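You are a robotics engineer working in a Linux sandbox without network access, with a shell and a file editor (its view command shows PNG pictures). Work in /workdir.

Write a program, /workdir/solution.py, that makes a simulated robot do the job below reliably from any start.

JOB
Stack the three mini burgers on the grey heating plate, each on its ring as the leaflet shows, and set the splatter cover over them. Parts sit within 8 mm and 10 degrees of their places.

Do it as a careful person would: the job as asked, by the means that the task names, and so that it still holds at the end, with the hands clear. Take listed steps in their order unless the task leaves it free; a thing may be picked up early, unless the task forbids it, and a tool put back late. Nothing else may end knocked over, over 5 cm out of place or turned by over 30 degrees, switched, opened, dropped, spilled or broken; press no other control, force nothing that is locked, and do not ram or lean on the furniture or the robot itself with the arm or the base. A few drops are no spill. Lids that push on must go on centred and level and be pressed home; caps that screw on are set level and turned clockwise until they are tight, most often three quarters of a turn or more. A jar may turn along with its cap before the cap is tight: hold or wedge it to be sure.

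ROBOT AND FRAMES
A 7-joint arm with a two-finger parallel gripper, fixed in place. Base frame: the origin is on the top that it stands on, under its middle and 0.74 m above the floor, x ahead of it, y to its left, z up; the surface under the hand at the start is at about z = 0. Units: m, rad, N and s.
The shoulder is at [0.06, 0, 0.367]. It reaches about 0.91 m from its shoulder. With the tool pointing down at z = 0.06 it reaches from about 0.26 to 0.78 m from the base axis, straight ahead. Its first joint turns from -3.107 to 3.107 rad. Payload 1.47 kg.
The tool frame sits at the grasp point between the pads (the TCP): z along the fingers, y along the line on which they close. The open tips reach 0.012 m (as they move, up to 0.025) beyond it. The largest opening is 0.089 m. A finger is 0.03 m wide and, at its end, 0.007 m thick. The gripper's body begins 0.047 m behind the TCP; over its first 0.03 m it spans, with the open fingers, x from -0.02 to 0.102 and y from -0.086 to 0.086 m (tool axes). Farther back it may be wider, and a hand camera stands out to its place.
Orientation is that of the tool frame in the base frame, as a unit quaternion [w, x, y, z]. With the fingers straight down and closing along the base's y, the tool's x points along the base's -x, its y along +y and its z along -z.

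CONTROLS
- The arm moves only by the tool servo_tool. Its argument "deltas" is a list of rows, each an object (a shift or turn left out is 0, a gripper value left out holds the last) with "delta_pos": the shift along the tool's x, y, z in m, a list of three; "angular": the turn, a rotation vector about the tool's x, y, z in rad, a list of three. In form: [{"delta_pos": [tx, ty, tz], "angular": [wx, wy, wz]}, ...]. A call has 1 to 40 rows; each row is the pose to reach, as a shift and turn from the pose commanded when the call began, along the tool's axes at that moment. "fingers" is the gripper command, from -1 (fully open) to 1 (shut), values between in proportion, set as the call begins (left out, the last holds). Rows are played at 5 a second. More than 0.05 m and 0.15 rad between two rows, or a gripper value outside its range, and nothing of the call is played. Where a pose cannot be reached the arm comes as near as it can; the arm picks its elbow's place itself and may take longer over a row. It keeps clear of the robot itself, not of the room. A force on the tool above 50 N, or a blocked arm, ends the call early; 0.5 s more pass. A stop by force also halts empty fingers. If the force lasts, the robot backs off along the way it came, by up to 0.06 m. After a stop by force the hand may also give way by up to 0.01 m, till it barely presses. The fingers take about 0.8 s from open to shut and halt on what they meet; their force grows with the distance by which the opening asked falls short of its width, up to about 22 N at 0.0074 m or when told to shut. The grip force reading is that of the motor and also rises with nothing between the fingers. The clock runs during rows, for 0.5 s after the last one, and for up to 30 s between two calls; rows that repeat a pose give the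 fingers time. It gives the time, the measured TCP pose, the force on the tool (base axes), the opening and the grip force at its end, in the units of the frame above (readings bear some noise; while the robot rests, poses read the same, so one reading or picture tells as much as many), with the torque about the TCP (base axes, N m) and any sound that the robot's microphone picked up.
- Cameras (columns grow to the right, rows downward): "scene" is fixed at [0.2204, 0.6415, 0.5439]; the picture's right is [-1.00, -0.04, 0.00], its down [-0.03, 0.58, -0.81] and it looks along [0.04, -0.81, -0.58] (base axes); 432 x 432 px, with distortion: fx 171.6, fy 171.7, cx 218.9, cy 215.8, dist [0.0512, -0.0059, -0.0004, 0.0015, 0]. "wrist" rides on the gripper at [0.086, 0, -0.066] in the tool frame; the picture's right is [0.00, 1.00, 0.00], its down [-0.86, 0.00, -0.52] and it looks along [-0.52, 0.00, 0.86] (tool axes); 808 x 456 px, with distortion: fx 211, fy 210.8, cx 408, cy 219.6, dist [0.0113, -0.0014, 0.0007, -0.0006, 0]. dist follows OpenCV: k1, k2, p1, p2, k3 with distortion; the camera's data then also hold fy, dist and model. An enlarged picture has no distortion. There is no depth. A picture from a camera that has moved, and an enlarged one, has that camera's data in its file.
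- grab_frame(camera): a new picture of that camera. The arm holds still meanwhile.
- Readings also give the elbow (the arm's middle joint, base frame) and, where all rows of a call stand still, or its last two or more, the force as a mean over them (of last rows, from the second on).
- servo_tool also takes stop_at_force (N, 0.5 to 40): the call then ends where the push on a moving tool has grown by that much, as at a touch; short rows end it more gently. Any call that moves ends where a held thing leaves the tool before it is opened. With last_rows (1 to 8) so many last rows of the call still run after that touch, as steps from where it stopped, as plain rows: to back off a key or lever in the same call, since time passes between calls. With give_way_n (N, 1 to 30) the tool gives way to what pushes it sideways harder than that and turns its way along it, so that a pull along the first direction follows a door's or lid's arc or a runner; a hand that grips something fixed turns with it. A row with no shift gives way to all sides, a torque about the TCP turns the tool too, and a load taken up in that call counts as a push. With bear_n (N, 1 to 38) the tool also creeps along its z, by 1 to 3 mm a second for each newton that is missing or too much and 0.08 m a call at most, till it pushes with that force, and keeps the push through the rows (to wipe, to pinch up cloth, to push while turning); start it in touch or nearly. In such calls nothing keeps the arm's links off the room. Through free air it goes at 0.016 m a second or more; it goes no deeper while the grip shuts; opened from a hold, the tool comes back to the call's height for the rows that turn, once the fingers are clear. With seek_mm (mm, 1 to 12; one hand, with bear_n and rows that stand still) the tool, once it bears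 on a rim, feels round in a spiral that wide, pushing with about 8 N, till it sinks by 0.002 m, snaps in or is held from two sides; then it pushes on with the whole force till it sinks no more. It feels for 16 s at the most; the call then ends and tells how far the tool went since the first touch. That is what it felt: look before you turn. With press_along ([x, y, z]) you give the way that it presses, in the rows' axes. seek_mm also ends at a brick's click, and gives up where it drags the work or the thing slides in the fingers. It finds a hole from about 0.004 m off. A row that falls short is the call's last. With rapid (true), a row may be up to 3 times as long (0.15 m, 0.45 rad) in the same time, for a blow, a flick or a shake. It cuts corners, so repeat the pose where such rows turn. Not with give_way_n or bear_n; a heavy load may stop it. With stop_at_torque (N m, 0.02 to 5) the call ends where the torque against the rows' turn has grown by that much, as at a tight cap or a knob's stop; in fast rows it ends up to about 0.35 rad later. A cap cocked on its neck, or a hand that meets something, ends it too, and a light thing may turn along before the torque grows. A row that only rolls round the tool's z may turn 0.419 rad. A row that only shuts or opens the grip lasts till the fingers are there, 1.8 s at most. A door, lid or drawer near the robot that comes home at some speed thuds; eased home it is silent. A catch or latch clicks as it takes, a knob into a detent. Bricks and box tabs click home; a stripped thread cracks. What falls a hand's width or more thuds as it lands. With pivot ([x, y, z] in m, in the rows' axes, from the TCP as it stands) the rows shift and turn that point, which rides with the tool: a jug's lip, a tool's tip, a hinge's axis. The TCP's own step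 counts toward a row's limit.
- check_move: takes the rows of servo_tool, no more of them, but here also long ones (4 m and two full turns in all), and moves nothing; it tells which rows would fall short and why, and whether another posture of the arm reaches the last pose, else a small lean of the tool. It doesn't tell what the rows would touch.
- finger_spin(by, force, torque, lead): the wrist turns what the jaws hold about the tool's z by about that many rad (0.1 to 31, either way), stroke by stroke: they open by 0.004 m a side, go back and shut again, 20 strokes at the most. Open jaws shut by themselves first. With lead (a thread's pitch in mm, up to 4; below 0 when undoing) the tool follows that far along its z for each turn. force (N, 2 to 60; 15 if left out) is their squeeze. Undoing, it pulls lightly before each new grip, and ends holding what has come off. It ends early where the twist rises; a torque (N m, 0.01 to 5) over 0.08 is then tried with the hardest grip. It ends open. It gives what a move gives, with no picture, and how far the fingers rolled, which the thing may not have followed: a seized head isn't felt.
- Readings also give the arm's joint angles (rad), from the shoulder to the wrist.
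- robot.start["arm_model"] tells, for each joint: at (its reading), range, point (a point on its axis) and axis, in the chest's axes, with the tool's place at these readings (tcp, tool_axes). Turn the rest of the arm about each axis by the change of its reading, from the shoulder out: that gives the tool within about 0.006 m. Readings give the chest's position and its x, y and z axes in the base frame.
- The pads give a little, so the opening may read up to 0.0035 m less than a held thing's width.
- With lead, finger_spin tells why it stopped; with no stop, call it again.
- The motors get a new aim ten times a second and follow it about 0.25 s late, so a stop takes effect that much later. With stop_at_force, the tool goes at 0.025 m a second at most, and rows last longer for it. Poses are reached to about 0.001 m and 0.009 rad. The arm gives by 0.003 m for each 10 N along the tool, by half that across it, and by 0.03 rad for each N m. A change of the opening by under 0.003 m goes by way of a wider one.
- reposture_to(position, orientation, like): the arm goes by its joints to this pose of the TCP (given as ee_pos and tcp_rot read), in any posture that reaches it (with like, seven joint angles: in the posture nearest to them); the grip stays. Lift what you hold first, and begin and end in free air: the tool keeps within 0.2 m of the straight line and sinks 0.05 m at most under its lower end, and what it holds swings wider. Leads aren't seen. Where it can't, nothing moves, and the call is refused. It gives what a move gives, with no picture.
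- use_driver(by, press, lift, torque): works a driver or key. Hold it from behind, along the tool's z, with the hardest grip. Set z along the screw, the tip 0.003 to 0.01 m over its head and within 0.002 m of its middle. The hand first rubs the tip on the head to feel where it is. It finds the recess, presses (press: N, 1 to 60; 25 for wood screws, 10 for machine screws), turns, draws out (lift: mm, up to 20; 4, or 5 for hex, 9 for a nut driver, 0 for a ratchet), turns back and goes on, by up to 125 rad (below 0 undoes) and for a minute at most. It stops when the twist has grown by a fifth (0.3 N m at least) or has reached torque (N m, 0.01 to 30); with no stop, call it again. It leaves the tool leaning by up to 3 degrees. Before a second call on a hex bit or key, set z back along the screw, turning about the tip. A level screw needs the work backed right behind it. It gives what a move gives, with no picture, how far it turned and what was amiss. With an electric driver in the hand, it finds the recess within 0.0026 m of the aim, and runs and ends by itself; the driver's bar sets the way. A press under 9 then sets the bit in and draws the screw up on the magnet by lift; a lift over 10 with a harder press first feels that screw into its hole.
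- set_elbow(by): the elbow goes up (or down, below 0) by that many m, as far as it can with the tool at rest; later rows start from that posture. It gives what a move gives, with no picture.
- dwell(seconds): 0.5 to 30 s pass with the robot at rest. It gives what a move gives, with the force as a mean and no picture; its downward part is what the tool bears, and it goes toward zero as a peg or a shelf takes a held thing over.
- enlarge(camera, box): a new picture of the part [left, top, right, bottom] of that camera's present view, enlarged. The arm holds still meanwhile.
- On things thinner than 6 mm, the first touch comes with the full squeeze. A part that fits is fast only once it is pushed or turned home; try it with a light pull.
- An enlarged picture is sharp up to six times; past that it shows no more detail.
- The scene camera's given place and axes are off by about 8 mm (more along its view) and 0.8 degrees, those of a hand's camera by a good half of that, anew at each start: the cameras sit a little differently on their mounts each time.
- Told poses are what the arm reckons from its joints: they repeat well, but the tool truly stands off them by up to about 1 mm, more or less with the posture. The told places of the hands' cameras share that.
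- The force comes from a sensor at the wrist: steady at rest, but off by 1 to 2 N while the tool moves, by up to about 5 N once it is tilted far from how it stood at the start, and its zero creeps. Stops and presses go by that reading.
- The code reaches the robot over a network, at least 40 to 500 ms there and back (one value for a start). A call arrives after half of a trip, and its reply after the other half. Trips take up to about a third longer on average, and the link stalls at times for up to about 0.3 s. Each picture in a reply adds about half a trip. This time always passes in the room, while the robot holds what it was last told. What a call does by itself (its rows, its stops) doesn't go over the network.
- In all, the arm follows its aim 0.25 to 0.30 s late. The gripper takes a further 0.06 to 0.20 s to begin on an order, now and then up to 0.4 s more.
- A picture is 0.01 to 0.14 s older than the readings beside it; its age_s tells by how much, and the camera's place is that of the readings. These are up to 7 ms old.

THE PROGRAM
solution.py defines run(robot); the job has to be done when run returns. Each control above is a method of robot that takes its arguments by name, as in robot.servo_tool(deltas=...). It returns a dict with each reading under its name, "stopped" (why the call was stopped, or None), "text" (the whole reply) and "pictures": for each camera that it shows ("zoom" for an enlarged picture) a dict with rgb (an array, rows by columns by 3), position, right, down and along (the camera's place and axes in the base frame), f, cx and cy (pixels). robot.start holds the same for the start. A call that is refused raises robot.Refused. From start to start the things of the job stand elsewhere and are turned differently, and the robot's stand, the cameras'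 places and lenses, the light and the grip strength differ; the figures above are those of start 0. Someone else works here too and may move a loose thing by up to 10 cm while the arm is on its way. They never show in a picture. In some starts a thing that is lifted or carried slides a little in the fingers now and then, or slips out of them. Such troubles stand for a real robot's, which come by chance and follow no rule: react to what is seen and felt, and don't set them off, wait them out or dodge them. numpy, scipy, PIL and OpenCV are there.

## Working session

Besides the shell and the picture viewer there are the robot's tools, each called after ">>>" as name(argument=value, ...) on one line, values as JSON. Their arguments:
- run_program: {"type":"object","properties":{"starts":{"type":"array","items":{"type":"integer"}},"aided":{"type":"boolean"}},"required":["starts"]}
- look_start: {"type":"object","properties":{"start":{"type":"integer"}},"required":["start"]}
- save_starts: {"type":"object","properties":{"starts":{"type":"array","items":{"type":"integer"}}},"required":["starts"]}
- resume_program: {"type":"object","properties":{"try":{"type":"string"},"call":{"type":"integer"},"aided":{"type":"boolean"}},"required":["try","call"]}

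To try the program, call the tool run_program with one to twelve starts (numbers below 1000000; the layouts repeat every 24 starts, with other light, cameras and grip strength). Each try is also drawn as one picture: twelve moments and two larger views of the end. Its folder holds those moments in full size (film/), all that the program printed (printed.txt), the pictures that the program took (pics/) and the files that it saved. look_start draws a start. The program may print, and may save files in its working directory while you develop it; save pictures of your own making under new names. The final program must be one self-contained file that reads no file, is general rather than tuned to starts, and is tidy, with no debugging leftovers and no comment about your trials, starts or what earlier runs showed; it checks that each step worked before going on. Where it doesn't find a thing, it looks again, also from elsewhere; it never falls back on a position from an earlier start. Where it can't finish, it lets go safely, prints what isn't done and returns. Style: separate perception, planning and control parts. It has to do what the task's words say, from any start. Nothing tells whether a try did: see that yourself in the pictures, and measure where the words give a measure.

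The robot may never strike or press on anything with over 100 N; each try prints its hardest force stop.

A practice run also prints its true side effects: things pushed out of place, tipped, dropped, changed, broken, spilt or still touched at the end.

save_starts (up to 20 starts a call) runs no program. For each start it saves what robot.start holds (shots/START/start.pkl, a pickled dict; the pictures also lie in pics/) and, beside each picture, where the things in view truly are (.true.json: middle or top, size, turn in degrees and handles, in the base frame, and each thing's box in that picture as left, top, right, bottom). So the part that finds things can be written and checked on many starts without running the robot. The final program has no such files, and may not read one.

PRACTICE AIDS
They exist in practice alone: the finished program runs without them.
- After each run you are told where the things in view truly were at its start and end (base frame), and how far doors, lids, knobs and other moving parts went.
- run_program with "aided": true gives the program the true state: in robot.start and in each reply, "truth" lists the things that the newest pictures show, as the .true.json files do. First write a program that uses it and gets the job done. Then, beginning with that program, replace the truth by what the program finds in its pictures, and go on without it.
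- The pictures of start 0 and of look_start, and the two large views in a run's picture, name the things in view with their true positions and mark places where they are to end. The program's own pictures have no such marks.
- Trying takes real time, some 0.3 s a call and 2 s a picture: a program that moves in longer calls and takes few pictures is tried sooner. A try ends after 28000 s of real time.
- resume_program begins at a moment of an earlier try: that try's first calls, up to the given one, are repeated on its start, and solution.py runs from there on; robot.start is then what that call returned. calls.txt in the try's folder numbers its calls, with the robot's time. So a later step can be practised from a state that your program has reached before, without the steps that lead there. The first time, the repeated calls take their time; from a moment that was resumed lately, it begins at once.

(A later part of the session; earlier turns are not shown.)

```bash
cd /workdir && cat src/c_view.py src/d_fit.py src/e_search.py; cat dev/wrap.py; cat dev/ed.py dev/load.py
```

```text
# =============================================================================
# Perception: colours and views
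# =============================================================================

# A tone is (log red/green, log green/blue, log green), each less that of the table's green.
# A colour has one or more shades. A shade has a weight, a mean tone, three spreads and three
# drifts: of the first hue with the brightness, and of the second with brightness and first hue.
SHADES = (
    ("table", 1.65, 0.003, -0.012, -0.01, 0.013, 0.025, 0.15, -0.01, -0.09, -0.33),
    ("table", 0.35, 0.021, 0.063, -0.41, 0.016, 0.033, 0.22, -0.03, -0.16, 0.19),
    ("veiled table", 1.00, 0.035, -0.076, -0.13, 0.018, 0.028, 0.11, -0.03, -0.06, -0.54),
    ("grey", 1.50, 0.099, -0.182, -0.48, 0.015, 0.025, 0.23, -0.02, -0.06, 0.09),
    ("white", 1.32, 0.131, -0.118, 0.32, 0.012, 0.022, 0.13, -0.02, -0.05, 0.03),
    ("white", 0.18, 0.151, -0.071, -0.02, 0.015, 0.028, 0.20, -0.05, -0.06, 0.79),
    ("wood", 0.64, 0.298, 0.042, -0.03, 0.024, 0.033, 0.17, -0.05, 0.01, 1.39),
    ("wood", 0.86, 0.348, 0.169, -0.17, 0.022, 0.038, 0.20, -0.08, -0.05, 1.44),
    ("crumb", 0.47, 0.189, 0.064, 0.39, 0.015, 0.021, 0.10, -0.04, -0.02, 0.29),
    ("crumb", 0.50, 0.219, 0.093, 0.15, 0.013, 0.024, 0.15, -0.03, -0.08, 0.37),
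    ("crumb", 0.05, 0.267, 0.240, -0.58, 0.021, 0.037, 0.24, -0.11, -0.09, 0.95),
    ("crust", 0.23, 0.445, 0.227, -0.14, 0.034, 0.055, 0.16, -0.13, -0.05, 1.73),
    ("crust", 0.34, 0.494, 0.403, -0.31, 0.035, 0.056, 0.16, -0.10, -0.07, 1.33),
    ("crust", 0.24, 0.428, 0.448, -0.39, 0.046, 0.048, 0.21, -0.08, -0.15, 0.55),
    ("crust", 0.19, 0.366, 0.477, -0.61, 0.051, 0.055, 0.28, -0.05, -0.17, 0.87),
    ("breading", 0.67, 0.537, 0.535, -0.18, 0.021, 0.047, 0.13, -0.05, -0.12, 1.31),
    ("breading", 0.33, 0.579, 0.723, -0.78, 0.041, 0.104, 0.26, -0.07, -0.15, 2.09),
    ("beef", 0.38, 0.303, -0.074, -0.48, 0.038, 0.030, 0.18, -0.16, -0.07, 0.52),
    ("beef", 0.56, 0.417, 0.092, -0.86, 0.037, 0.041, 0.22, -0.06, -0.11, 0.78),
    ("beef", 0.06, 0.313, 0.186, -1.24, 0.081, 0.063, 0.46, -0.23, -0.18, 0.14),
    ("batter", 0.68, 0.299, 0.423, 0.07, 0.017, 0.042, 0.15, -0.03, -0.10, 1.65),
    ("batter", 0.32, 0.316, 0.518, -0.18, 0.022, 0.054, 0.18, -0.04, -0.14, 2.04),
    ("cheese", 0.67, 0.413, 1.190, 0.03, 0.017, 0.106, 0.13, -0.02, 0.08, 2.75),
    ("cheese", 0.33, 0.400, 0.805, -0.07, 0.030, 0.131, 0.22, -0.08, -0.13, 5.17),
    ("tomato", 0.08, 0.660, -0.065, -0.26, 0.084, 0.033, 0.41, -0.53, -0.01, 0.32),
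    ("tomato", 0.61, 0.965, 0.245, -0.59, 0.068, 0.066, 0.16, -0.28, -0.11, 0.91),
    ("tomato", 0.23, 1.042, 0.220, -0.79, 0.112, 0.081, 0.20, -0.49, 0.08, 0.36),
    ("tomato", 0.08, 1.166, 0.236, -1.38, 0.171, 0.079, 0.25, -0.23, -0.18, 0.22),
    ("red", 0.10, 0.756, 0.039, -0.83, 0.110, 0.039, 0.38, -0.72, -0.16, 0.04),
    ("red", 0.90, 1.055, 0.027, -0.99, 0.070, 0.041, 0.22, -0.25, -0.24, 0.06),
    ("black", 1.00, 0.145, -0.006, -1.41, 0.036, 0.052, 0.28, -0.04, -0.05, -0.11),
)
SHADE_DATA = np.array([row[1:] for row in SHADES], np.float32)
COLOURS = list(dict.fromkeys(row[0] for row in SHADES))
SHADE_COLOURS = np.array([[row[0] == colour for colour in COLOURS] for row in SHADES], np.float32)


def raw_tones(rgb):
    red, green, blue = np.moveaxis(np.log(rgb + 4), -1, 0)
    return np.stack([red - green, green - blue, green], -1)


def colour_shares(tones):
    """How likely each of the COLOURS is for each tone."""
    weight, mean, spread, drift = np.split(SHADE_DATA.T, [1, 4, 7])
    first, second, light = (tones[..., axis, None] - mean[axis] for axis in range(3))
    distance = ((light / spread[2]) ** 2 + ((first - drift[0] * light) / spread[0]) ** 2
                + ((second - drift[1] * light - drift[2] * first) / spread[1]) ** 2)
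    odds = ((1 + distance / 6) ** -4.5 * (weight[0] / spread.prod(0))) @ SHADE_COLOURS
    return odds / (odds.sum(-1, keepdims=True) + 0.02)


def share_of(shares, *colours):
    return shares[..., [COLOURS.index(colour) for colour in colours]].sum(-1)


class Camera:
    """What is learnt about the hand camera: its true mount and its picture of the table's green."""

    def __init__(self):
        self.mount, self.calibrated = np.eye(4), False
        self.table_tone = np.zeros(3, np.float32)

    def balance(self, views):
        tones = raw_tones(np.vstack([view.rgb[::4, ::4].reshape(-1, 3) for view in views]))
        green = (tones[:, 0] - 0.45 * tones[:, 1] < -0.085) & (tones[:, 2] > 3.7)
        if green.sum() < 500:
            raise Trouble("the table does not show in the pictures")
        self.table_tone = np.median(tones[green], axis=0)


class View:
    """One picture of the hand camera, undistorted, with the hand's state at that moment."""

    def __init__(self, camera, picture, tool, opening):
        self.camera, self.tool, self.opening = camera, tool, opening
        self.focus = np.array([picture["f"], picture.get("fy", picture["f"])])
        self.middle = np.array([picture["cx"], picture["cy"]]) - 0.5
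        axes = np.c_[picture["right"], picture["down"], picture["along"]]
        self.told = make_pose(picture["position"], turn_of(axes))
        lens = np.r_[np.c_[np.diag(self.focus), self.middle], [(0, 0, 1)]]
        distortion = np.array(picture.get("dist", [0.0] * 5), float)
        rgb = np.asarray(picture["rgb"], np.float32)
        self.rgb = cv2.GaussianBlur(cv2.undistort(rgb, lens, distortion), (0, 0), 0.7)
        self.frame = cv2.undistort(np.ones_like(rgb[..., 0]), lens, distortion)

    @property
    def pose(self):
        return self.told @ self.camera.mount

    def project(self, points):
        """The pixels of points and their depths. What lies behind the camera lands far outside."""
        local = transform(inverse(self.pose), points)
        depth = np.maximum(local[..., 2], 1e-3)
        return local[..., :2] / depth[..., None] * self.focus + self.middle, depth

    def colours_at(self, pixels):
        return sample(self.rgb, pixels)

    def tones_of(self, colours):
        return raw_tones(colours) - self.camera.table_tone

    def shows(self, pixels, fingers=True, screens=()):
        """Which pixels lie in the picture and are hidden neither by the hand nor by the screens."""
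        hidden = [transform(self.tool, lattice((0.0, 0.034), (-0.055, 0.055), (PALM, PALM - 0.02)))]
        if fingers:
            hidden += [transform(self.tool, piece) for piece in finger_pieces(self.opening)]
        mask = self.frame.copy()
        for points in hidden + list(screens):
            corners = np.clip(self.project(points)[0], -1e4, 1e4).astype(np.int32)
            cv2.fillConvexPoly(mask, cv2.convexHull(corners), 0)
        return sample(cv2.erode(mask, np.ones((7, 7)), borderValue=0), pixels) > 0.99


def sample(image, pixels):
    """The image's values at these pixels, which come as a table of rows."""
    return cv2.remap(image, np.clip(pixels, -9, 9999).astype(np.float32), None, cv2.INTER_LINEAR)


def finger_pieces(opening):
    """The corners of the fingers' convex pieces in the tool frame."""
    sections = finger_sections(opening)
    return [np.vstack([lattice((-0.016, 0.016), (side * inner, side * outer), [z])
                       for z, inner, outer in pair])
            for side in (-1, 1) for pair in zip(sections, sections[1:])]


# =============================================================================
# Perception: fitting outlines
# =============================================================================

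STRIDE = 0.5        # pixels between the samples on a search line
FINGER_SHADOW = 0.007
TONE_STEPS = (0.04, 0.06, 0.15)


@dataclass
class Edges:
    """Points on a model, and where a view shows them along their search lines."""
    view: View
    points: np.ndarray
    pixels: np.ndarray
    normals: np.ndarray
    noise: np.ndarray
    sought: int

    def errors(self, pose):
        seen = self.view.project(transform(pose, self.points))[0]
        return ((seen - self.pixels) * self.normals).sum(1) / self.noise


@dataclass
class Fit:
    pose: np.ndarray
    support: float      # the share of the outline in sight that lies on a fitting edge
    sight: float        # the share of the outline that is in sight
    cost: float


def silhouette(view, kind, pose, count):
    """Evenly spread points on the outline that a view has of a thing, and their outward normals."""
    pixels, depth = view.project(transform(pose, kind.outline))
    ahead = np.flatnonzero(depth > 0.02)
    if len(ahead) < 4:
        return np.empty((0, 3)), np.empty((0, 2))
    loop = ahead[cv2.convexHull(pixels[ahead].astype(np.float32), returnPoints=False).ravel()]
    corners = kind.outline[np.r_[loop, loop[0]]]
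    sides = np.diff(pixels[np.r_[loop, loop[0]]], axis=0)
    ends = np.r_[0, np.cumsum(np.linalg.norm(np.diff(corners, axis=0), axis=1))]
    along = (np.arange(count) + 0.5) / count * ends[-1]
    points = np.stack([np.interp(along, ends, axis) for axis in corners.T], -1)
    sides = sides[np.searchsorted(ends, along) - 1]
    return points, sides[:, ::-1] * (1, -1) / np.linalg.norm(sides, axis=1)[:, None]


def line_colours(view, pixels, normals, offsets):
    """The colours along the search lines, each the mean of three lines side by side."""
    lines = pixels[:, None] + offsets[:, None] * normals[:, None]
    across = (normals[:, ::-1] * (1, -1))[:, None]
    return sum(view.colours_at(lines + step * across) for step in (-1, 0, 1)) / 3


def common_shift(scores, offsets, normals, reach):
    """How far each line's edge lies out under the one shift of the picture that scores best."""
    steps = np.linspace(-reach, reach, 21)
    shifts = lattice(steps, steps, [0])[:, :2]
    outs = shifts[np.linalg.norm(shifts, axis=1) <= reach] @ normals.T
    columns = np.rint((outs - offsets[0]) / STRIDE).astype(int)
    return outs[scores[np.arange(len(normals)), columns].sum(1).argmax()]


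def in_sight(view, kind, points, screens):
    """Which points on a thing's outline a view shows well."""
    if not len(points):
        return np.zeros(0, bool)
    x, y, z = np.abs(transform(inverse(view.tool), points)).T
    gripped = max(y.max(), z.max()) < kind.width / 2 + 0.02 and view.opening < kind.width + 0.004
    clear = view.shows(view.project(points)[0][None], not gripped, screens)[0]
    if gripped:     # The fingers darken what lies next to them.
        clear &= (y < view.opening / 2 - FINGER_SHADOW) | (x > 0.023)
    return clear


def find_edges(view, kind, pose, reach, count, screens):
    """Searches across a thing's expected outline for where its colours end."""
    points, normals = silhouette(view, kind, pose, count)
    clear = in_sight(view, kind, transform(pose, points), screens)
    points, normals = points[clear], normals[clear]
    pixels, depth = view.project(transform(pose, points))
    if len(points) < 6:
        return Edges(view, points[:0], pixels[:0], normals[:0], depth[:0], 0)
    scale = view.focus[0] / np.median(depth)
    reach, band = max(2.0, reach * scale), int(max(2.5, 0.003 * scale) / STRIDE)
    half = int(reach / STRIDE) + band + 3
    offsets = np.arange(-half, half + 1) * STRIDE
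    colours = line_colours(view, pixels, normals, offsets)
    tones = view.tones_of(colours)
    shares, aside = cv2.blur(colour_shares(tones), (band, 1)), band // 2 + 2
    inside, outside = (np.roll(share_of(shares, kind.colour), way, 1) for way in (aside, -aside))
    possible = inside + 0.75 * np.roll(share_of(shares, *kind.akin), aside, 1)
    contrast = np.linalg.norm((np.roll(tones, 2, 1) - np.roll(tones, -2, 1)) / TONE_STEPS, axis=2)
    scores = np.clip(inside - outside + possible * contrast / (contrast + 2), 0, None)
    scores[:, np.abs(offsets) > reach] = 0
    expected = common_shift(scores, offsets, normals, reach)
    best = (scores / (1 + ((offsets - expected[:, None]) / (0.6 * reach)) ** 2)).argmax(1)
    found = offsets[best]
    change = np.linalg.norm(np.gradient(colours, axis=1), axis=2)
    for _ in range(3):
        weights = (change * np.exp(-((offsets - found[:, None]) / 2.0) ** 2)) ** 2 + 1e-9
        found = weights @ offsets / weights.sum(1)
    good = scores[np.arange(len(best)), best] > 0.4
    noise = 0.3 + 0.0003 * view.focus[0] / depth
    return Edges(view, points[good], (pixels + found[:, None] * normals)[good], normals[good],
                 noise[good], len(points))


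def soften(errors):
    """Residuals that give far outliers little say, and a row of like edges less than its count."""
    return 0.5 * np.arcsinh(errors)


def fit_outline(views, kind, guess, spread, reach=0.008, screens=()):
    """The pose near a guess at which a thing's outline fits the views best.

    spread tells how far the guess may be off, along and about its own axes. The cover swings
    about its knob.
    """
    count = 64 if kind in PARTS or kind is KNOB else 160
    spread, step = np.array(spread) * (1, 1, 1, 1, 1, not kind.round), np.zeros(6)
    pivot = TO_KNOB if kind is COVER else np.eye(4)

    def pose_at(step):
        return guess @ pivot @ make_pose(step[:3] * spread[:3], step[3:] * spread[3:]) @ inverse(pivot)

    def errors(step):
        pose = pose_at(step)
        return np.concatenate([each.errors(pose) for each in edges])

    for narrowing in (1, 0.6, 0.3):
        edges = [find_edges(view, kind, pose_at(step), max(0.002, reach * narrowing), count, screens)
                 for view in views]
        step = least_squares(lambda step: np.r_[soften(errors(step)), step], step,
                             method="lm", xtol=1e-3, ftol=1e-3).x
    left = errors(step)
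    sought = max(1, sum(each.sought for each in edges))
    misfit = np.minimum(left ** 2, 6).sum() + 6 * (sought - len(left))
    return Fit(pose_at(step), float((np.abs(left) < 2).sum() / sought), sought / count / len(views),
               float(misfit / sought * 20 + step @ step))


def find_rings(view, plate, reach):
    """Searches across the plate's rings for their pale lines."""
    unit = np.tile(circle(1.0), (len(RING_PLACES), 1))
    points = unit * RING_RADIUS + np.repeat(RING_PLACES, len(unit) // 3)[:, None] * (1, 0, 0)
    points[:, 2] = PLATE_FLOOR
    pixels, depth = view.project(transform(plate, points))
    outward = view.project(transform(plate, points + reach * unit))[0] - pixels
    tangents = view.project(transform(plate, points + 1e-4 * np.cross(unit, (0, 0, 1))))[0] - pixels
    normals = tangents[:, ::-1] * (1, -1) / (np.linalg.norm(tangents, axis=1)[:, None] + 1e-9)
    offsets = np.linspace(-1, 1, 41)
    colours = view.colours_at(pixels[:, None] + offsets[:, None] * outward[:, None])
    light = colours.mean(2)
    ground, peak = np.maximum(light[:, 0], light[:, -1]), light.max(1)
    weights = np.clip(light - (ground + peak)[:, None] / 2, 1e-9, None)
    found = pixels + (weights @ offsets / weights.sum(1))[:, None] * outward
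    on_plate = share_of(colour_shares(view.tones_of(colours[:, [0, -1]])), PLATE.colour).min(1) > 0.3
< truncated lines 297-322 >
...in views if reach < 0.01]
        outlines = [find_edges(view, PLATE, pose, reach, 160, ()) for view in views]
        step = least_squares(residuals, step, method="lm", xtol=1e-4, ftol=1e-4).x
    pose = apply(step)
    left = np.concatenate([each.errors(pose) for each in outlines])
    sought = max(1, sum(each.sought for each in outlines))
    return Fit(pose, float((np.abs(left) < 3).sum() / sought), sought / 160 / len(views), 0.0)


def read_dots(views, plate):
    """The plate's pose with x running from the ring with one dot to the ring with three."""
    def lightness(end, side):
        dots = lattice(end * RING_PLACES[-1] + np.array([-DOT_PITCH, DOT_PITCH]),
                       [side * DOT_SIDE], [PLATE.height])
        values = []
        for view in views:
            pixels = view.project(transform(plate, dots))[0][None]
            tones = view.tones_of(view.colours_at(pixels))[view.shows(pixels)]
            values += list(share_of(colour_shares(tones), "white") * (tones[:, 2] > -0.4))
        return np.mean(values) if values else 0.0

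    ahead, behind = (max(lightness(end, side) for side in (-1, 1)) for end in (1, -1))
    if abs(ahead - behind) < 0.25:
        raise Trouble("the plate's dots cannot be read")
    return plate if ahead > behind else plate @ level_pose(0, 0, 0, np.pi)


# =============================================================================
# Perception: finding things
# =============================================================================

CELL = 0.004
CELLS = np.stack(np.meshgrid(np.arange(-0.3, 1.0, CELL), np.arange(-0.96, 0.96, CELL), [0.0],
                             indexing="ij"), -1)[:, :, 0]
FLAT = (0.01, 0.01, 0.0003, 0.002, 0.002, 0.1)      # the spread of a thing that stands level


class Chart:
    """The shades on a level plane, as the views show them together."""

    def __init__(self, views, z, screens=()):
        points = CELLS + (0, 0, z)
        total = np.zeros(points.shape[:2] + (len(COLOURS),), np.float32)
        weight = np.full(points.shape[:2], 1e-3, np.float32)
        for view in views:
            pixels = view.project(points)[0]
            shown = view.shows(pixels, screens=screens)
            rays = view.pose[:3, 3] - points[shown]
            trust = (rays[:, 2] / np.linalg.norm(rays, axis=1)) ** 4 / (rays ** 2).sum(1)
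            total[shown] += colour_shares(view.tones_of(view.colours_at(pixels)[shown])) * trust[:, None]
            weight[shown] += trust
        self.shares = total / weight[..., None]

    def share(self, *colours):
        return share_of(self.shares, *colours)

    def table(self):
        """The cells on the table: those within the hull of its green."""
        green = cv2.erode((self.share("table") > 0.5).astype(np.uint8), np.ones((7, 7)))
        cells = np.zeros_like(green)
        if green.any():
            cv2.fillConvexPoly(cells, cv2.convexHull(cv2.findNonZero(green)), 1)
        return cells > 0


def stencil(size, yaw=0.0):
    """The (x, y) of a square of cells about a middle, in axes turned by yaw."""
    steps = np.arange(-int(size / CELL), int(size / CELL) + 1) * CELL
    grid = lattice(steps, steps, [0]).reshape(len(steps), len(steps), 3)
    return transform(level_pose(0, 0, 0, -yaw), grid)[..., :2]


def response(shares, inner, outer):
    """By how much the shares under the inner stencil exceed those under the outer, for each cell."""
    kernel = inner / inner.sum() - outer / outer.sum()
    return cv2.filter2D(shares.astype(np.float32), -1, kernel.astype(np.float32),
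                        borderType=cv2.BORDER_CONSTANT)


def best_match(shares, allowed, yaws, pattern):
    """The level pose and the score of the best match of a pattern, which makes stencils for a yaw."""
    best = (-1.0, None)
    for yaw in yaws:
        scores = np.where(allowed, response(shares, *pattern(yaw)), -1)
        cell = np.unravel_index(scores.argmax(), scores.shape)
        if scores[cell] > best[0]:
            best = (scores[cell], level_pose(*CELLS[cell], yaw))
    return best[::-1]


def find_slab(chart, kind, allowed):
    """The rough pose of a flat rectangular thing, or None."""
    def pattern(yaw):
        distance = plan_distance(stencil(0.21, yaw), *kind.boxes[0][3:5])
        return distance < 0, (distance > 0.004) & (distance < 0.024)

    pose, score = best_match(chart.share(kind.colour) * allowed, allowed,
                             np.radians(np.arange(0, 180, 3)), pattern)
    return pose if score > 0.3 else None


def find_leaflet(chart, allowed):
    """The rough pose of the leaflet, from the straight foot at which the table's green ends."""
    def pattern(yaw):
        x, y = np.moveaxis(stencil(0.26, yaw), -1, 0)
        paper = (np.abs(x) < LEAFLET.width / 2) & (y > 0) & (y < 0.05)
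        return paper, ~paper & (np.abs(x) < LEAFLET.width / 2 + 0.04) & (y > -0.025) & (y < 0.05)

    paper = chart.share("white", "crumb", "grey") * allowed
    pose, score = best_match(paper, allowed, np.radians(np.arange(-180, 1, 3)), pattern)
    return pose if score > 0.2 else None


def find_cover(views, allowed, screens):
    """The rough pose of the clear cover: its red knob, then the turn of the veil about it."""
    distance = np.linalg.norm(stencil(0.04), axis=-1)
    knob, score = best_match(Chart(views, KNOB_FOOT + 0.015, screens).share(KNOB.colour), allowed,
                             [0], lambda _: (distance < 0.012, (distance > 0.026) & (distance < 0.036)))
    if score < 0.3:
        return None
    knob = fit_outline(views, KNOB, shifted(knob, (0, 0, KNOB_FOOT)), FLAT, screens=screens).pose

    def pattern(yaw):
        distance = plan_distance(stencil(0.18, yaw), *COVER.boxes[0][3:5])
        return distance < 0, (distance > 0.004) & (distance < 0.03)

    at_knob = np.abs(CELLS - knob[:3, 3])[..., :2].max(-1) <= CELL / 2
    veil = Chart(views, KNOB_FOOT / 2, screens).share(COVER.colour)
    turned, _ = best_match(veil, at_knob, np.radians(np.arange(0, 180, 2)), pattern)
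    return level_pose(*knob[:2, 3], 0, yaw_of(turned))


def find_parts(chart, allowed):
    """Where the chart shows parts, best first, as (score, kind, rough pose)."""
    distance = np.linalg.norm(stencil(0.05), axis=-1)
    around = (distance > 0.036) & (distance < 0.046)
    peaks = []
    for kind in PARTS:
        inner = (distance < 0.024) & (distance > (0.014 if kind is ONION else -1))
        scores = np.where(allowed, response(chart.share(kind.colour), inner, around), 0)
        tops = (scores > 0.2) & (scores == cv2.dilate(scores, np.ones((9, 9))))
        peaks += [(float(scores[tuple(cell)]), kind, level_pose(*CELLS[tuple(cell)]))
                  for cell in np.argwhere(tops)]
    found = []
    for peak in sorted(peaks, key=lambda peak: -peak[0]):
        if all(ground_distance(peak[2], other[2]) > 0.035 for other in found):
            found.append(peak)
    return found


# ---- dev logging ----
import pickle as _pk, time as _tm, traceback as _tb
_LOG=[]; _STATE={'t':0,'truth':None}
_NM={'mini bun base':BASE,'mini bun top':TOP,'mini patty':PATTY,'chicken fillet':CHICKEN,'onion ring':ONION,'tomato slice':TOMATO,'cheddar square':CHEDDAR,'heating plate':PLATE,'splatter cover':COVER}
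_f=open('dev.txt','w')
def _say(*a): print('%6.1f'%_STATE['t'],*a,file=_f,flush=True)
_print=print
def print(*a,**k):
    if 'file' not in k: _say('PRINT',*a)
    _print(*a,**k)
class _Proxy:
    def __init__(s,r): s.r=r; s.start=r.start; s.Refused=r.Refused; _LOG.append(('start',{},_strip(r.start)))
    def __getattr__(s,n):
        def f(**k):
            try: rep=getattr(s.r,n)(**k)
            except s.r.Refused as e: _LOG.append((n,k,str(e))); _say('REFUSED',n,e); raise
            _LOG.append((n,k,_strip(rep))); _STATE['t']=rep.get('time_s',_STATE['t']); _STATE['n']=len(_LOG)-1
            if rep.get('truth'): _STATE['truth']=rep['truth']
            if rep.get('stopped') or rep.get('sound'): _say('#%d STOP'%(len(_LOG)-1),n,rep.get('stopped'),rep.get('sound'),rep.get('wrist_force'))
            return rep
        return f
def _strip(rep):
    d=dict(rep); d['pictures']={k:dict(p,rgb=cv2.imencode('.png',np.asarray(p['rgb']),[16,1])[1]) for k,p in (rep.get('pictures') or {}).items()}; return d
def _err(kind,pose):
    T=[t for t in _STATE['truth'] or [] if _NM.get(t['name']) is kind]
    c=transform(pose,(0,0,kind.height/2)); s='at %s tilt %.0f'%(c.round(4),np.degrees(tilt_of(pose)))
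    if T:
        t=min(T,key=lambda t:np.linalg.norm(c-t['centre'])); s+=' ERR %s true tilt %s'%(((c-t['centre'])*1000).round(1),t['tilt'])
        if kind.square or kind in (COVER,PLATE): s+=' yawerr %.1f'%np.degrees(wrap(yaw_of(pose)-np.radians(t['yaw']),np.pi/2))
    return s
_fo=fit_outline
def fit_outline(*a,**k):
    f=_fo(*a,**k); _STATE.setdefault('fits',[]).append(f); return f
def _sup(pose):
    F=_STATE.pop('fits',[]); m=[f for f in F if pose is not None and np.allclose(f.pose,pose,atol=1e-6)]
    return ('sup %.2f sight %.2f'%(m[-1].support,m[-1].sight)) if m else 'sups %s'%[round(f.support,2) for f in F[-5:]]
def _hook(name,after):
    o=getattr(Job,name)
    def g(self,*a,**k):
        _STATE.pop('fits',None)
        try: r=o(self,*a,**k)
        except Trouble: _say('#%s'%_STATE.get('n'),name,'raised',_sup(None)); raise
        after(self,r,*a,**k); return r
    setattr(Job,name,g)
_hook('find',lambda s,r,t,v: _say('#%d find'%_STATE['n'],t.kind.name,len(v),r,_err(t.kind,t.pose),_sup(t.pose if r else None)))
_hook('look_at_load',lambda s,r: _say('#%d held'%_STATE['n'],(s.load.pose[:3,3]*1000).round(1),'w',s.arm.opening,'g',s.arm.reading['grip_force'],_err(s.load.thing.kind,s.arm.tool@s.load.pose),_sup(s.arm.tool@s.load.pose)))
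_hook('next_move',lambda s,r: _say('MOVE',r[0].kind.name,r[0].pose[:3,3].round(3),'->',r[1][:3,3].round(4)))
_hook('approach',lambda s,r,t,g: _say('grip twist %.2f lean %.2f'%(twist_of(r),np.arcsin((inverse(t.pose)@r)[2,0])),'in hand',((inverse(r)@t.pose)[:3,3]*1000).round(1)))
_og=Arm.set_fingers
def _g(s,o,settle=0):
    _og(s,o,settle)
    if settle: _say('squeeze %.4f'%o,s.opening,s.reading['grip_force'])
Arm.set_fingers=_g
_of=Arm.feel_to
def _ft(s,g):
    r=_of(s,g)
    if r: _say('short %.4f'%r)
    return r
Arm.feel_to=_ft
_hook('let_go',lambda s,r: _say('let go twist %.2f'%twist_of(s.arm.tool),s.arm.joints.round(2),s.arm.reading['wrist_force']))
_hook('adopt',lambda s,r,t: r and _say('adopted',t.kind.name))
_hook('check_plate',lambda s,r,v: _say('plate',((_STATE['fits'][-1].pose-s.scene.plate.pose)[:2,3]*1000).round(1),_sup(None)))
_hook('survey',lambda s,r: _say('SURVEY',len(s.scene.loose),'plate',_err(PLATE,s.scene.plate.pose),'mount',s.arm.camera.mount[:3,3].round(4),turn_of(s.arm.camera.mount).round(4)))
def _dump(s,r):
    _STATE['ns']=_STATE.get('ns',0)+1
    _pk.dump([(t.kind.name,t.pose) for t in s.scene.things()]+[('table',s.scene.table)],open('scene%d.pkl'%_STATE['ns'],'wb'))
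_hook('survey',_dump)
_run=run
def run(robot):
    try: _run(_Proxy(robot))
    except Exception: _say(_tb.format_exc()); raise
    finally: _say('cpu',_tm.process_time()); _pk.dump(_LOG,open('replay.pkl','wb'))
def sub(f,*pairs):
    p='/workdir/src/%s.py'%f; s=open(p).read()
    for a,b in zip(pairs[::2],pairs[1::2]):
        assert s.count(a)==1,(f,a,s.count(a)); s=s.replace(a,b)
    open(p,'w').write(s)
def cut(f,a,b,new):
    """replace from start of a up to start of b"""
    p='/workdir/src/%s.py'%f; s=open(p).read(); i=s.index(a); j=s.index(b,i+1) if b else len(s)
    open(p,'w').write(s[:i]+new+s[j:])
"""exec all of src/*.py into one namespace; helpers for logs"""
import sys,glob,pickle,json,os,time
sys.path.insert(0,'/workdir/dev')
for _f in sorted(glob.glob('/workdir/src/*.py')): exec(compile(open(_f).read(),_f,'exec'))
from sheet import sheet
np.set_printoptions(precision=4,suppress=True,linewidth=170)
def qpose(p,q):
    T=np.eye(4); T[:3,:3]=Rotation.from_quat([q[1],q[2],q[3],q[0]]).as_matrix(); T[:3,3]=p; return T
NAMES={'mini bun base':BASE,'mini bun top':TOP,'mini patty':PATTY,'chicken fillet':CHICKEN,'onion ring':ONION,'tomato slice':TOMATO,'cheddar square':CHEDDAR,'heating plate':PLATE,'splatter cover':COVER,'bun board':BUN_BOARD,'fillings board':FILLING_BOARD,'leaflet':LEAFLET}
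def true_thing(t):
    k=NAMES.get(t['name'])
    if k is None: return None
    c=t['centre']; z=c[2]-k.height/2 if k in PARTS else (0 if c[2]-t['size'][2]/2<0.002 else c[2]-t['size'][2]/2)
    if k in PARTS and t['tilt']==0:
        for s in (0,.006,.01,.018): 
            if abs(z-s)<.0008: z=s
    T=level_pose(c[0],c[1],z,np.radians(t['yaw']))
    if k is LEAFLET: T=T@make_pose((0,-0.096,0))
    th=Thing(k,T); th.tilt=t['tilt']; th.centre=np.array(c); return th
def old_log(d):
    for p,m,ref in pickle.load(open('/workdir/dev/ds.pkl','rb')):
        if d in p:
            L=pickle.load(open('/workdir/'+p,'rb')); cam=Camera(); cam.mount=make_pose(m[:3],m[3:]); V=[]
            for q in L:
                v=View(cam,q,qpose(q['ee'],q['rot']),q['width']); v.tag=q['tag']; v.truth=[x for x in map(true_thing,q['truth'] or []) if x]; V.append(v)
            cam.balance([v for v in V if v.tag=='survey']); return V
OLD=['009_start0/','009_start7/','009_start10/','009_start20/','009_start22/','006_start0/','008_start0/']
def u8(v,gain=1.0): return np.clip(v.rgb*gain,0,255).astype(np.uint8)
def crop(v,centre,half=0.045,size=260,draw=(),dots=(),gain=1.2):
    c,d=v.project(np.array([centre])); c=c[0]; h=half*v.focus[0]/d[0]; s=size/2/h
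    im=cv2.warpAffine(u8(v,gain),np.array([[s,0,size/2-s*c[0]],[0,s,size/2-s*c[1]]]),(size,size),flags=cv2.INTER_CUBIC)
    for P,col in draw:
        uv=((v.project(P)[0]-c)*s+size/2); cv2.polylines(im,[cv2.convexHull(np.clip(uv*8,-1e6,1e6).astype(np.int32))],True,col,1,cv2.LINE_AA,3)
    for uv,col in dots:
        for p in (uv-c)*s+size/2: cv2.circle(im,(int(p[0]),int(p[1])),1,col,-1)
    return im
import re
def replay(run,mount=None):
    """list of (control,args,reply); views dict by call number"""
    d=glob.glob('/workdir/runs/%s*'%run)[0] if not run.startswith('/') else run
    L=pickle.load(open(d+'/replay.pkl','rb')); cam=Camera()
    if mount is None:
        m=re.search(r'mount \[(.*?)\] \[(.*?)\]',open(d+'/dev.txt').read())
        if m: cam.mount=make_pose([float(x) for x in m[1].split()],[float(x) for x in m[2].split()])
    else: cam.mount=mount
    class Lazy(dict):
        def __missing__(s,i):
            rep=L[i][2]; p=dict(rep['pictures']['wrist']); p['rgb']=cv2.imdecode(p['rgb'],1)
            st=next(L[j][2] for j in range(i,-1,-1) if isinstance(L[j][2],dict) and 'ee_pos' in L[j][2])
            v=View(cam,p,qpose(st['ee_pos'],st['tcp_rot']),st['width']); v.n=i; v.state=st
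            v.truth=[x for x in map(true_thing,rep.get('truth') or []) if x]; s[i]=v; return v
    V=Lazy(); V.ids=[i for i,(n,k,r) in enumerate(L) if n=='grab_frame']; V.cam=cam
    cam.balance([V[i] for i in V.ids[:5]]); cam.calibrated=True
    return L,V
```

```bash
cd /workdir && sed -n 155,195p src/d_fit.py; ls runs | tail -40
```

```text
    offsets = np.linspace(-1, 1, 41)
    colours = view.colours_at(pixels[:, None] + offsets[:, None] * outward[:, None])
    light = colours.mean(2)
    ground, peak = np.maximum(light[:, 0], light[:, -1]), light.max(1)
    weights = np.clip(light - (ground + peak)[:, None] / 2, 1e-9, None)
    found = pixels + (weights @ offsets / weights.sum(1))[:, None] * outward
    on_plate = share_of(colour_shares(view.tones_of(colours[:, [0, -1]])), PLATE.colour).min(1) > 0.3
    clear = view.shows(pixels[None])[0]
    good = clear & on_plate & (peak > 1.25 * ground)
    return Edges(view, points[good], found[good], normals[good], np.full(good.sum(), 0.25),
                 int(clear.sum()))


def fit_plate(views, guess, calibrate):
    """The plate's pose from its rings and outline; with calibrate, also the camera's true mount."""
    camera = views[0].camera
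    spread = np.array([0.02, 0.02, 0.1] + ([0.005] * 3 + [0.008] * 3 if calibrate else []))
    step = np.zeros(len(spread))

    def apply(step):
        x, y, yaw, *mount = step * spread
        if calibrate:
            camera.mount = make_pose(mount[:3], mount[3:])
        return guess @ level_pose(x, y, 0, yaw)

    def residuals(step):
        pose = apply(step)
        return np.concatenate([soften(each.errors(pose)) for each in rings]
                              + [0.4 * soften(each.errors(pose)) for each in outlines] + [step])

    for reach in (0.02, 0.012, 0.008, 0.005, 0.004, 0.003):
        pose = apply(step)
        rings = [find_rings(view, pose, reach) for view in views if reach < 0.01]
        outlines = [find_edges(view, PLATE, pose, reach, 160, ()) for view in views]
        step = least_squares(residuals, step, method="lm", xtol=1e-4, ftol=1e-4).x
    pose = apply(step)
    left = np.concatenate([each.errors(pose) for each in outlines])
    sought = max(1, sum(each.sought for each in outlines))
    return Fit(pose, float((np.abs(left) < 3).sum() / sought), sought / 160 / len(views), 0.0)


006_start0
007_start0
008_start0
009_start0
009_start10
009_start13
009_start17
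009_start2
009_start20
009_start22
009_start7
010_start3
011_start25
011_start26
011_start28
011_start29
011_start30
011_start32
011_start33
011_start35
011_start36
012_start26
012_start28
012_start29
012_start36
012_start37
012_start38
012_start39
012_start40
012_start41
012_start42
012_start43
012_start45
013_start22
014_start0
015_start22
016_start17
016_start22
017_start0
017_start3
```

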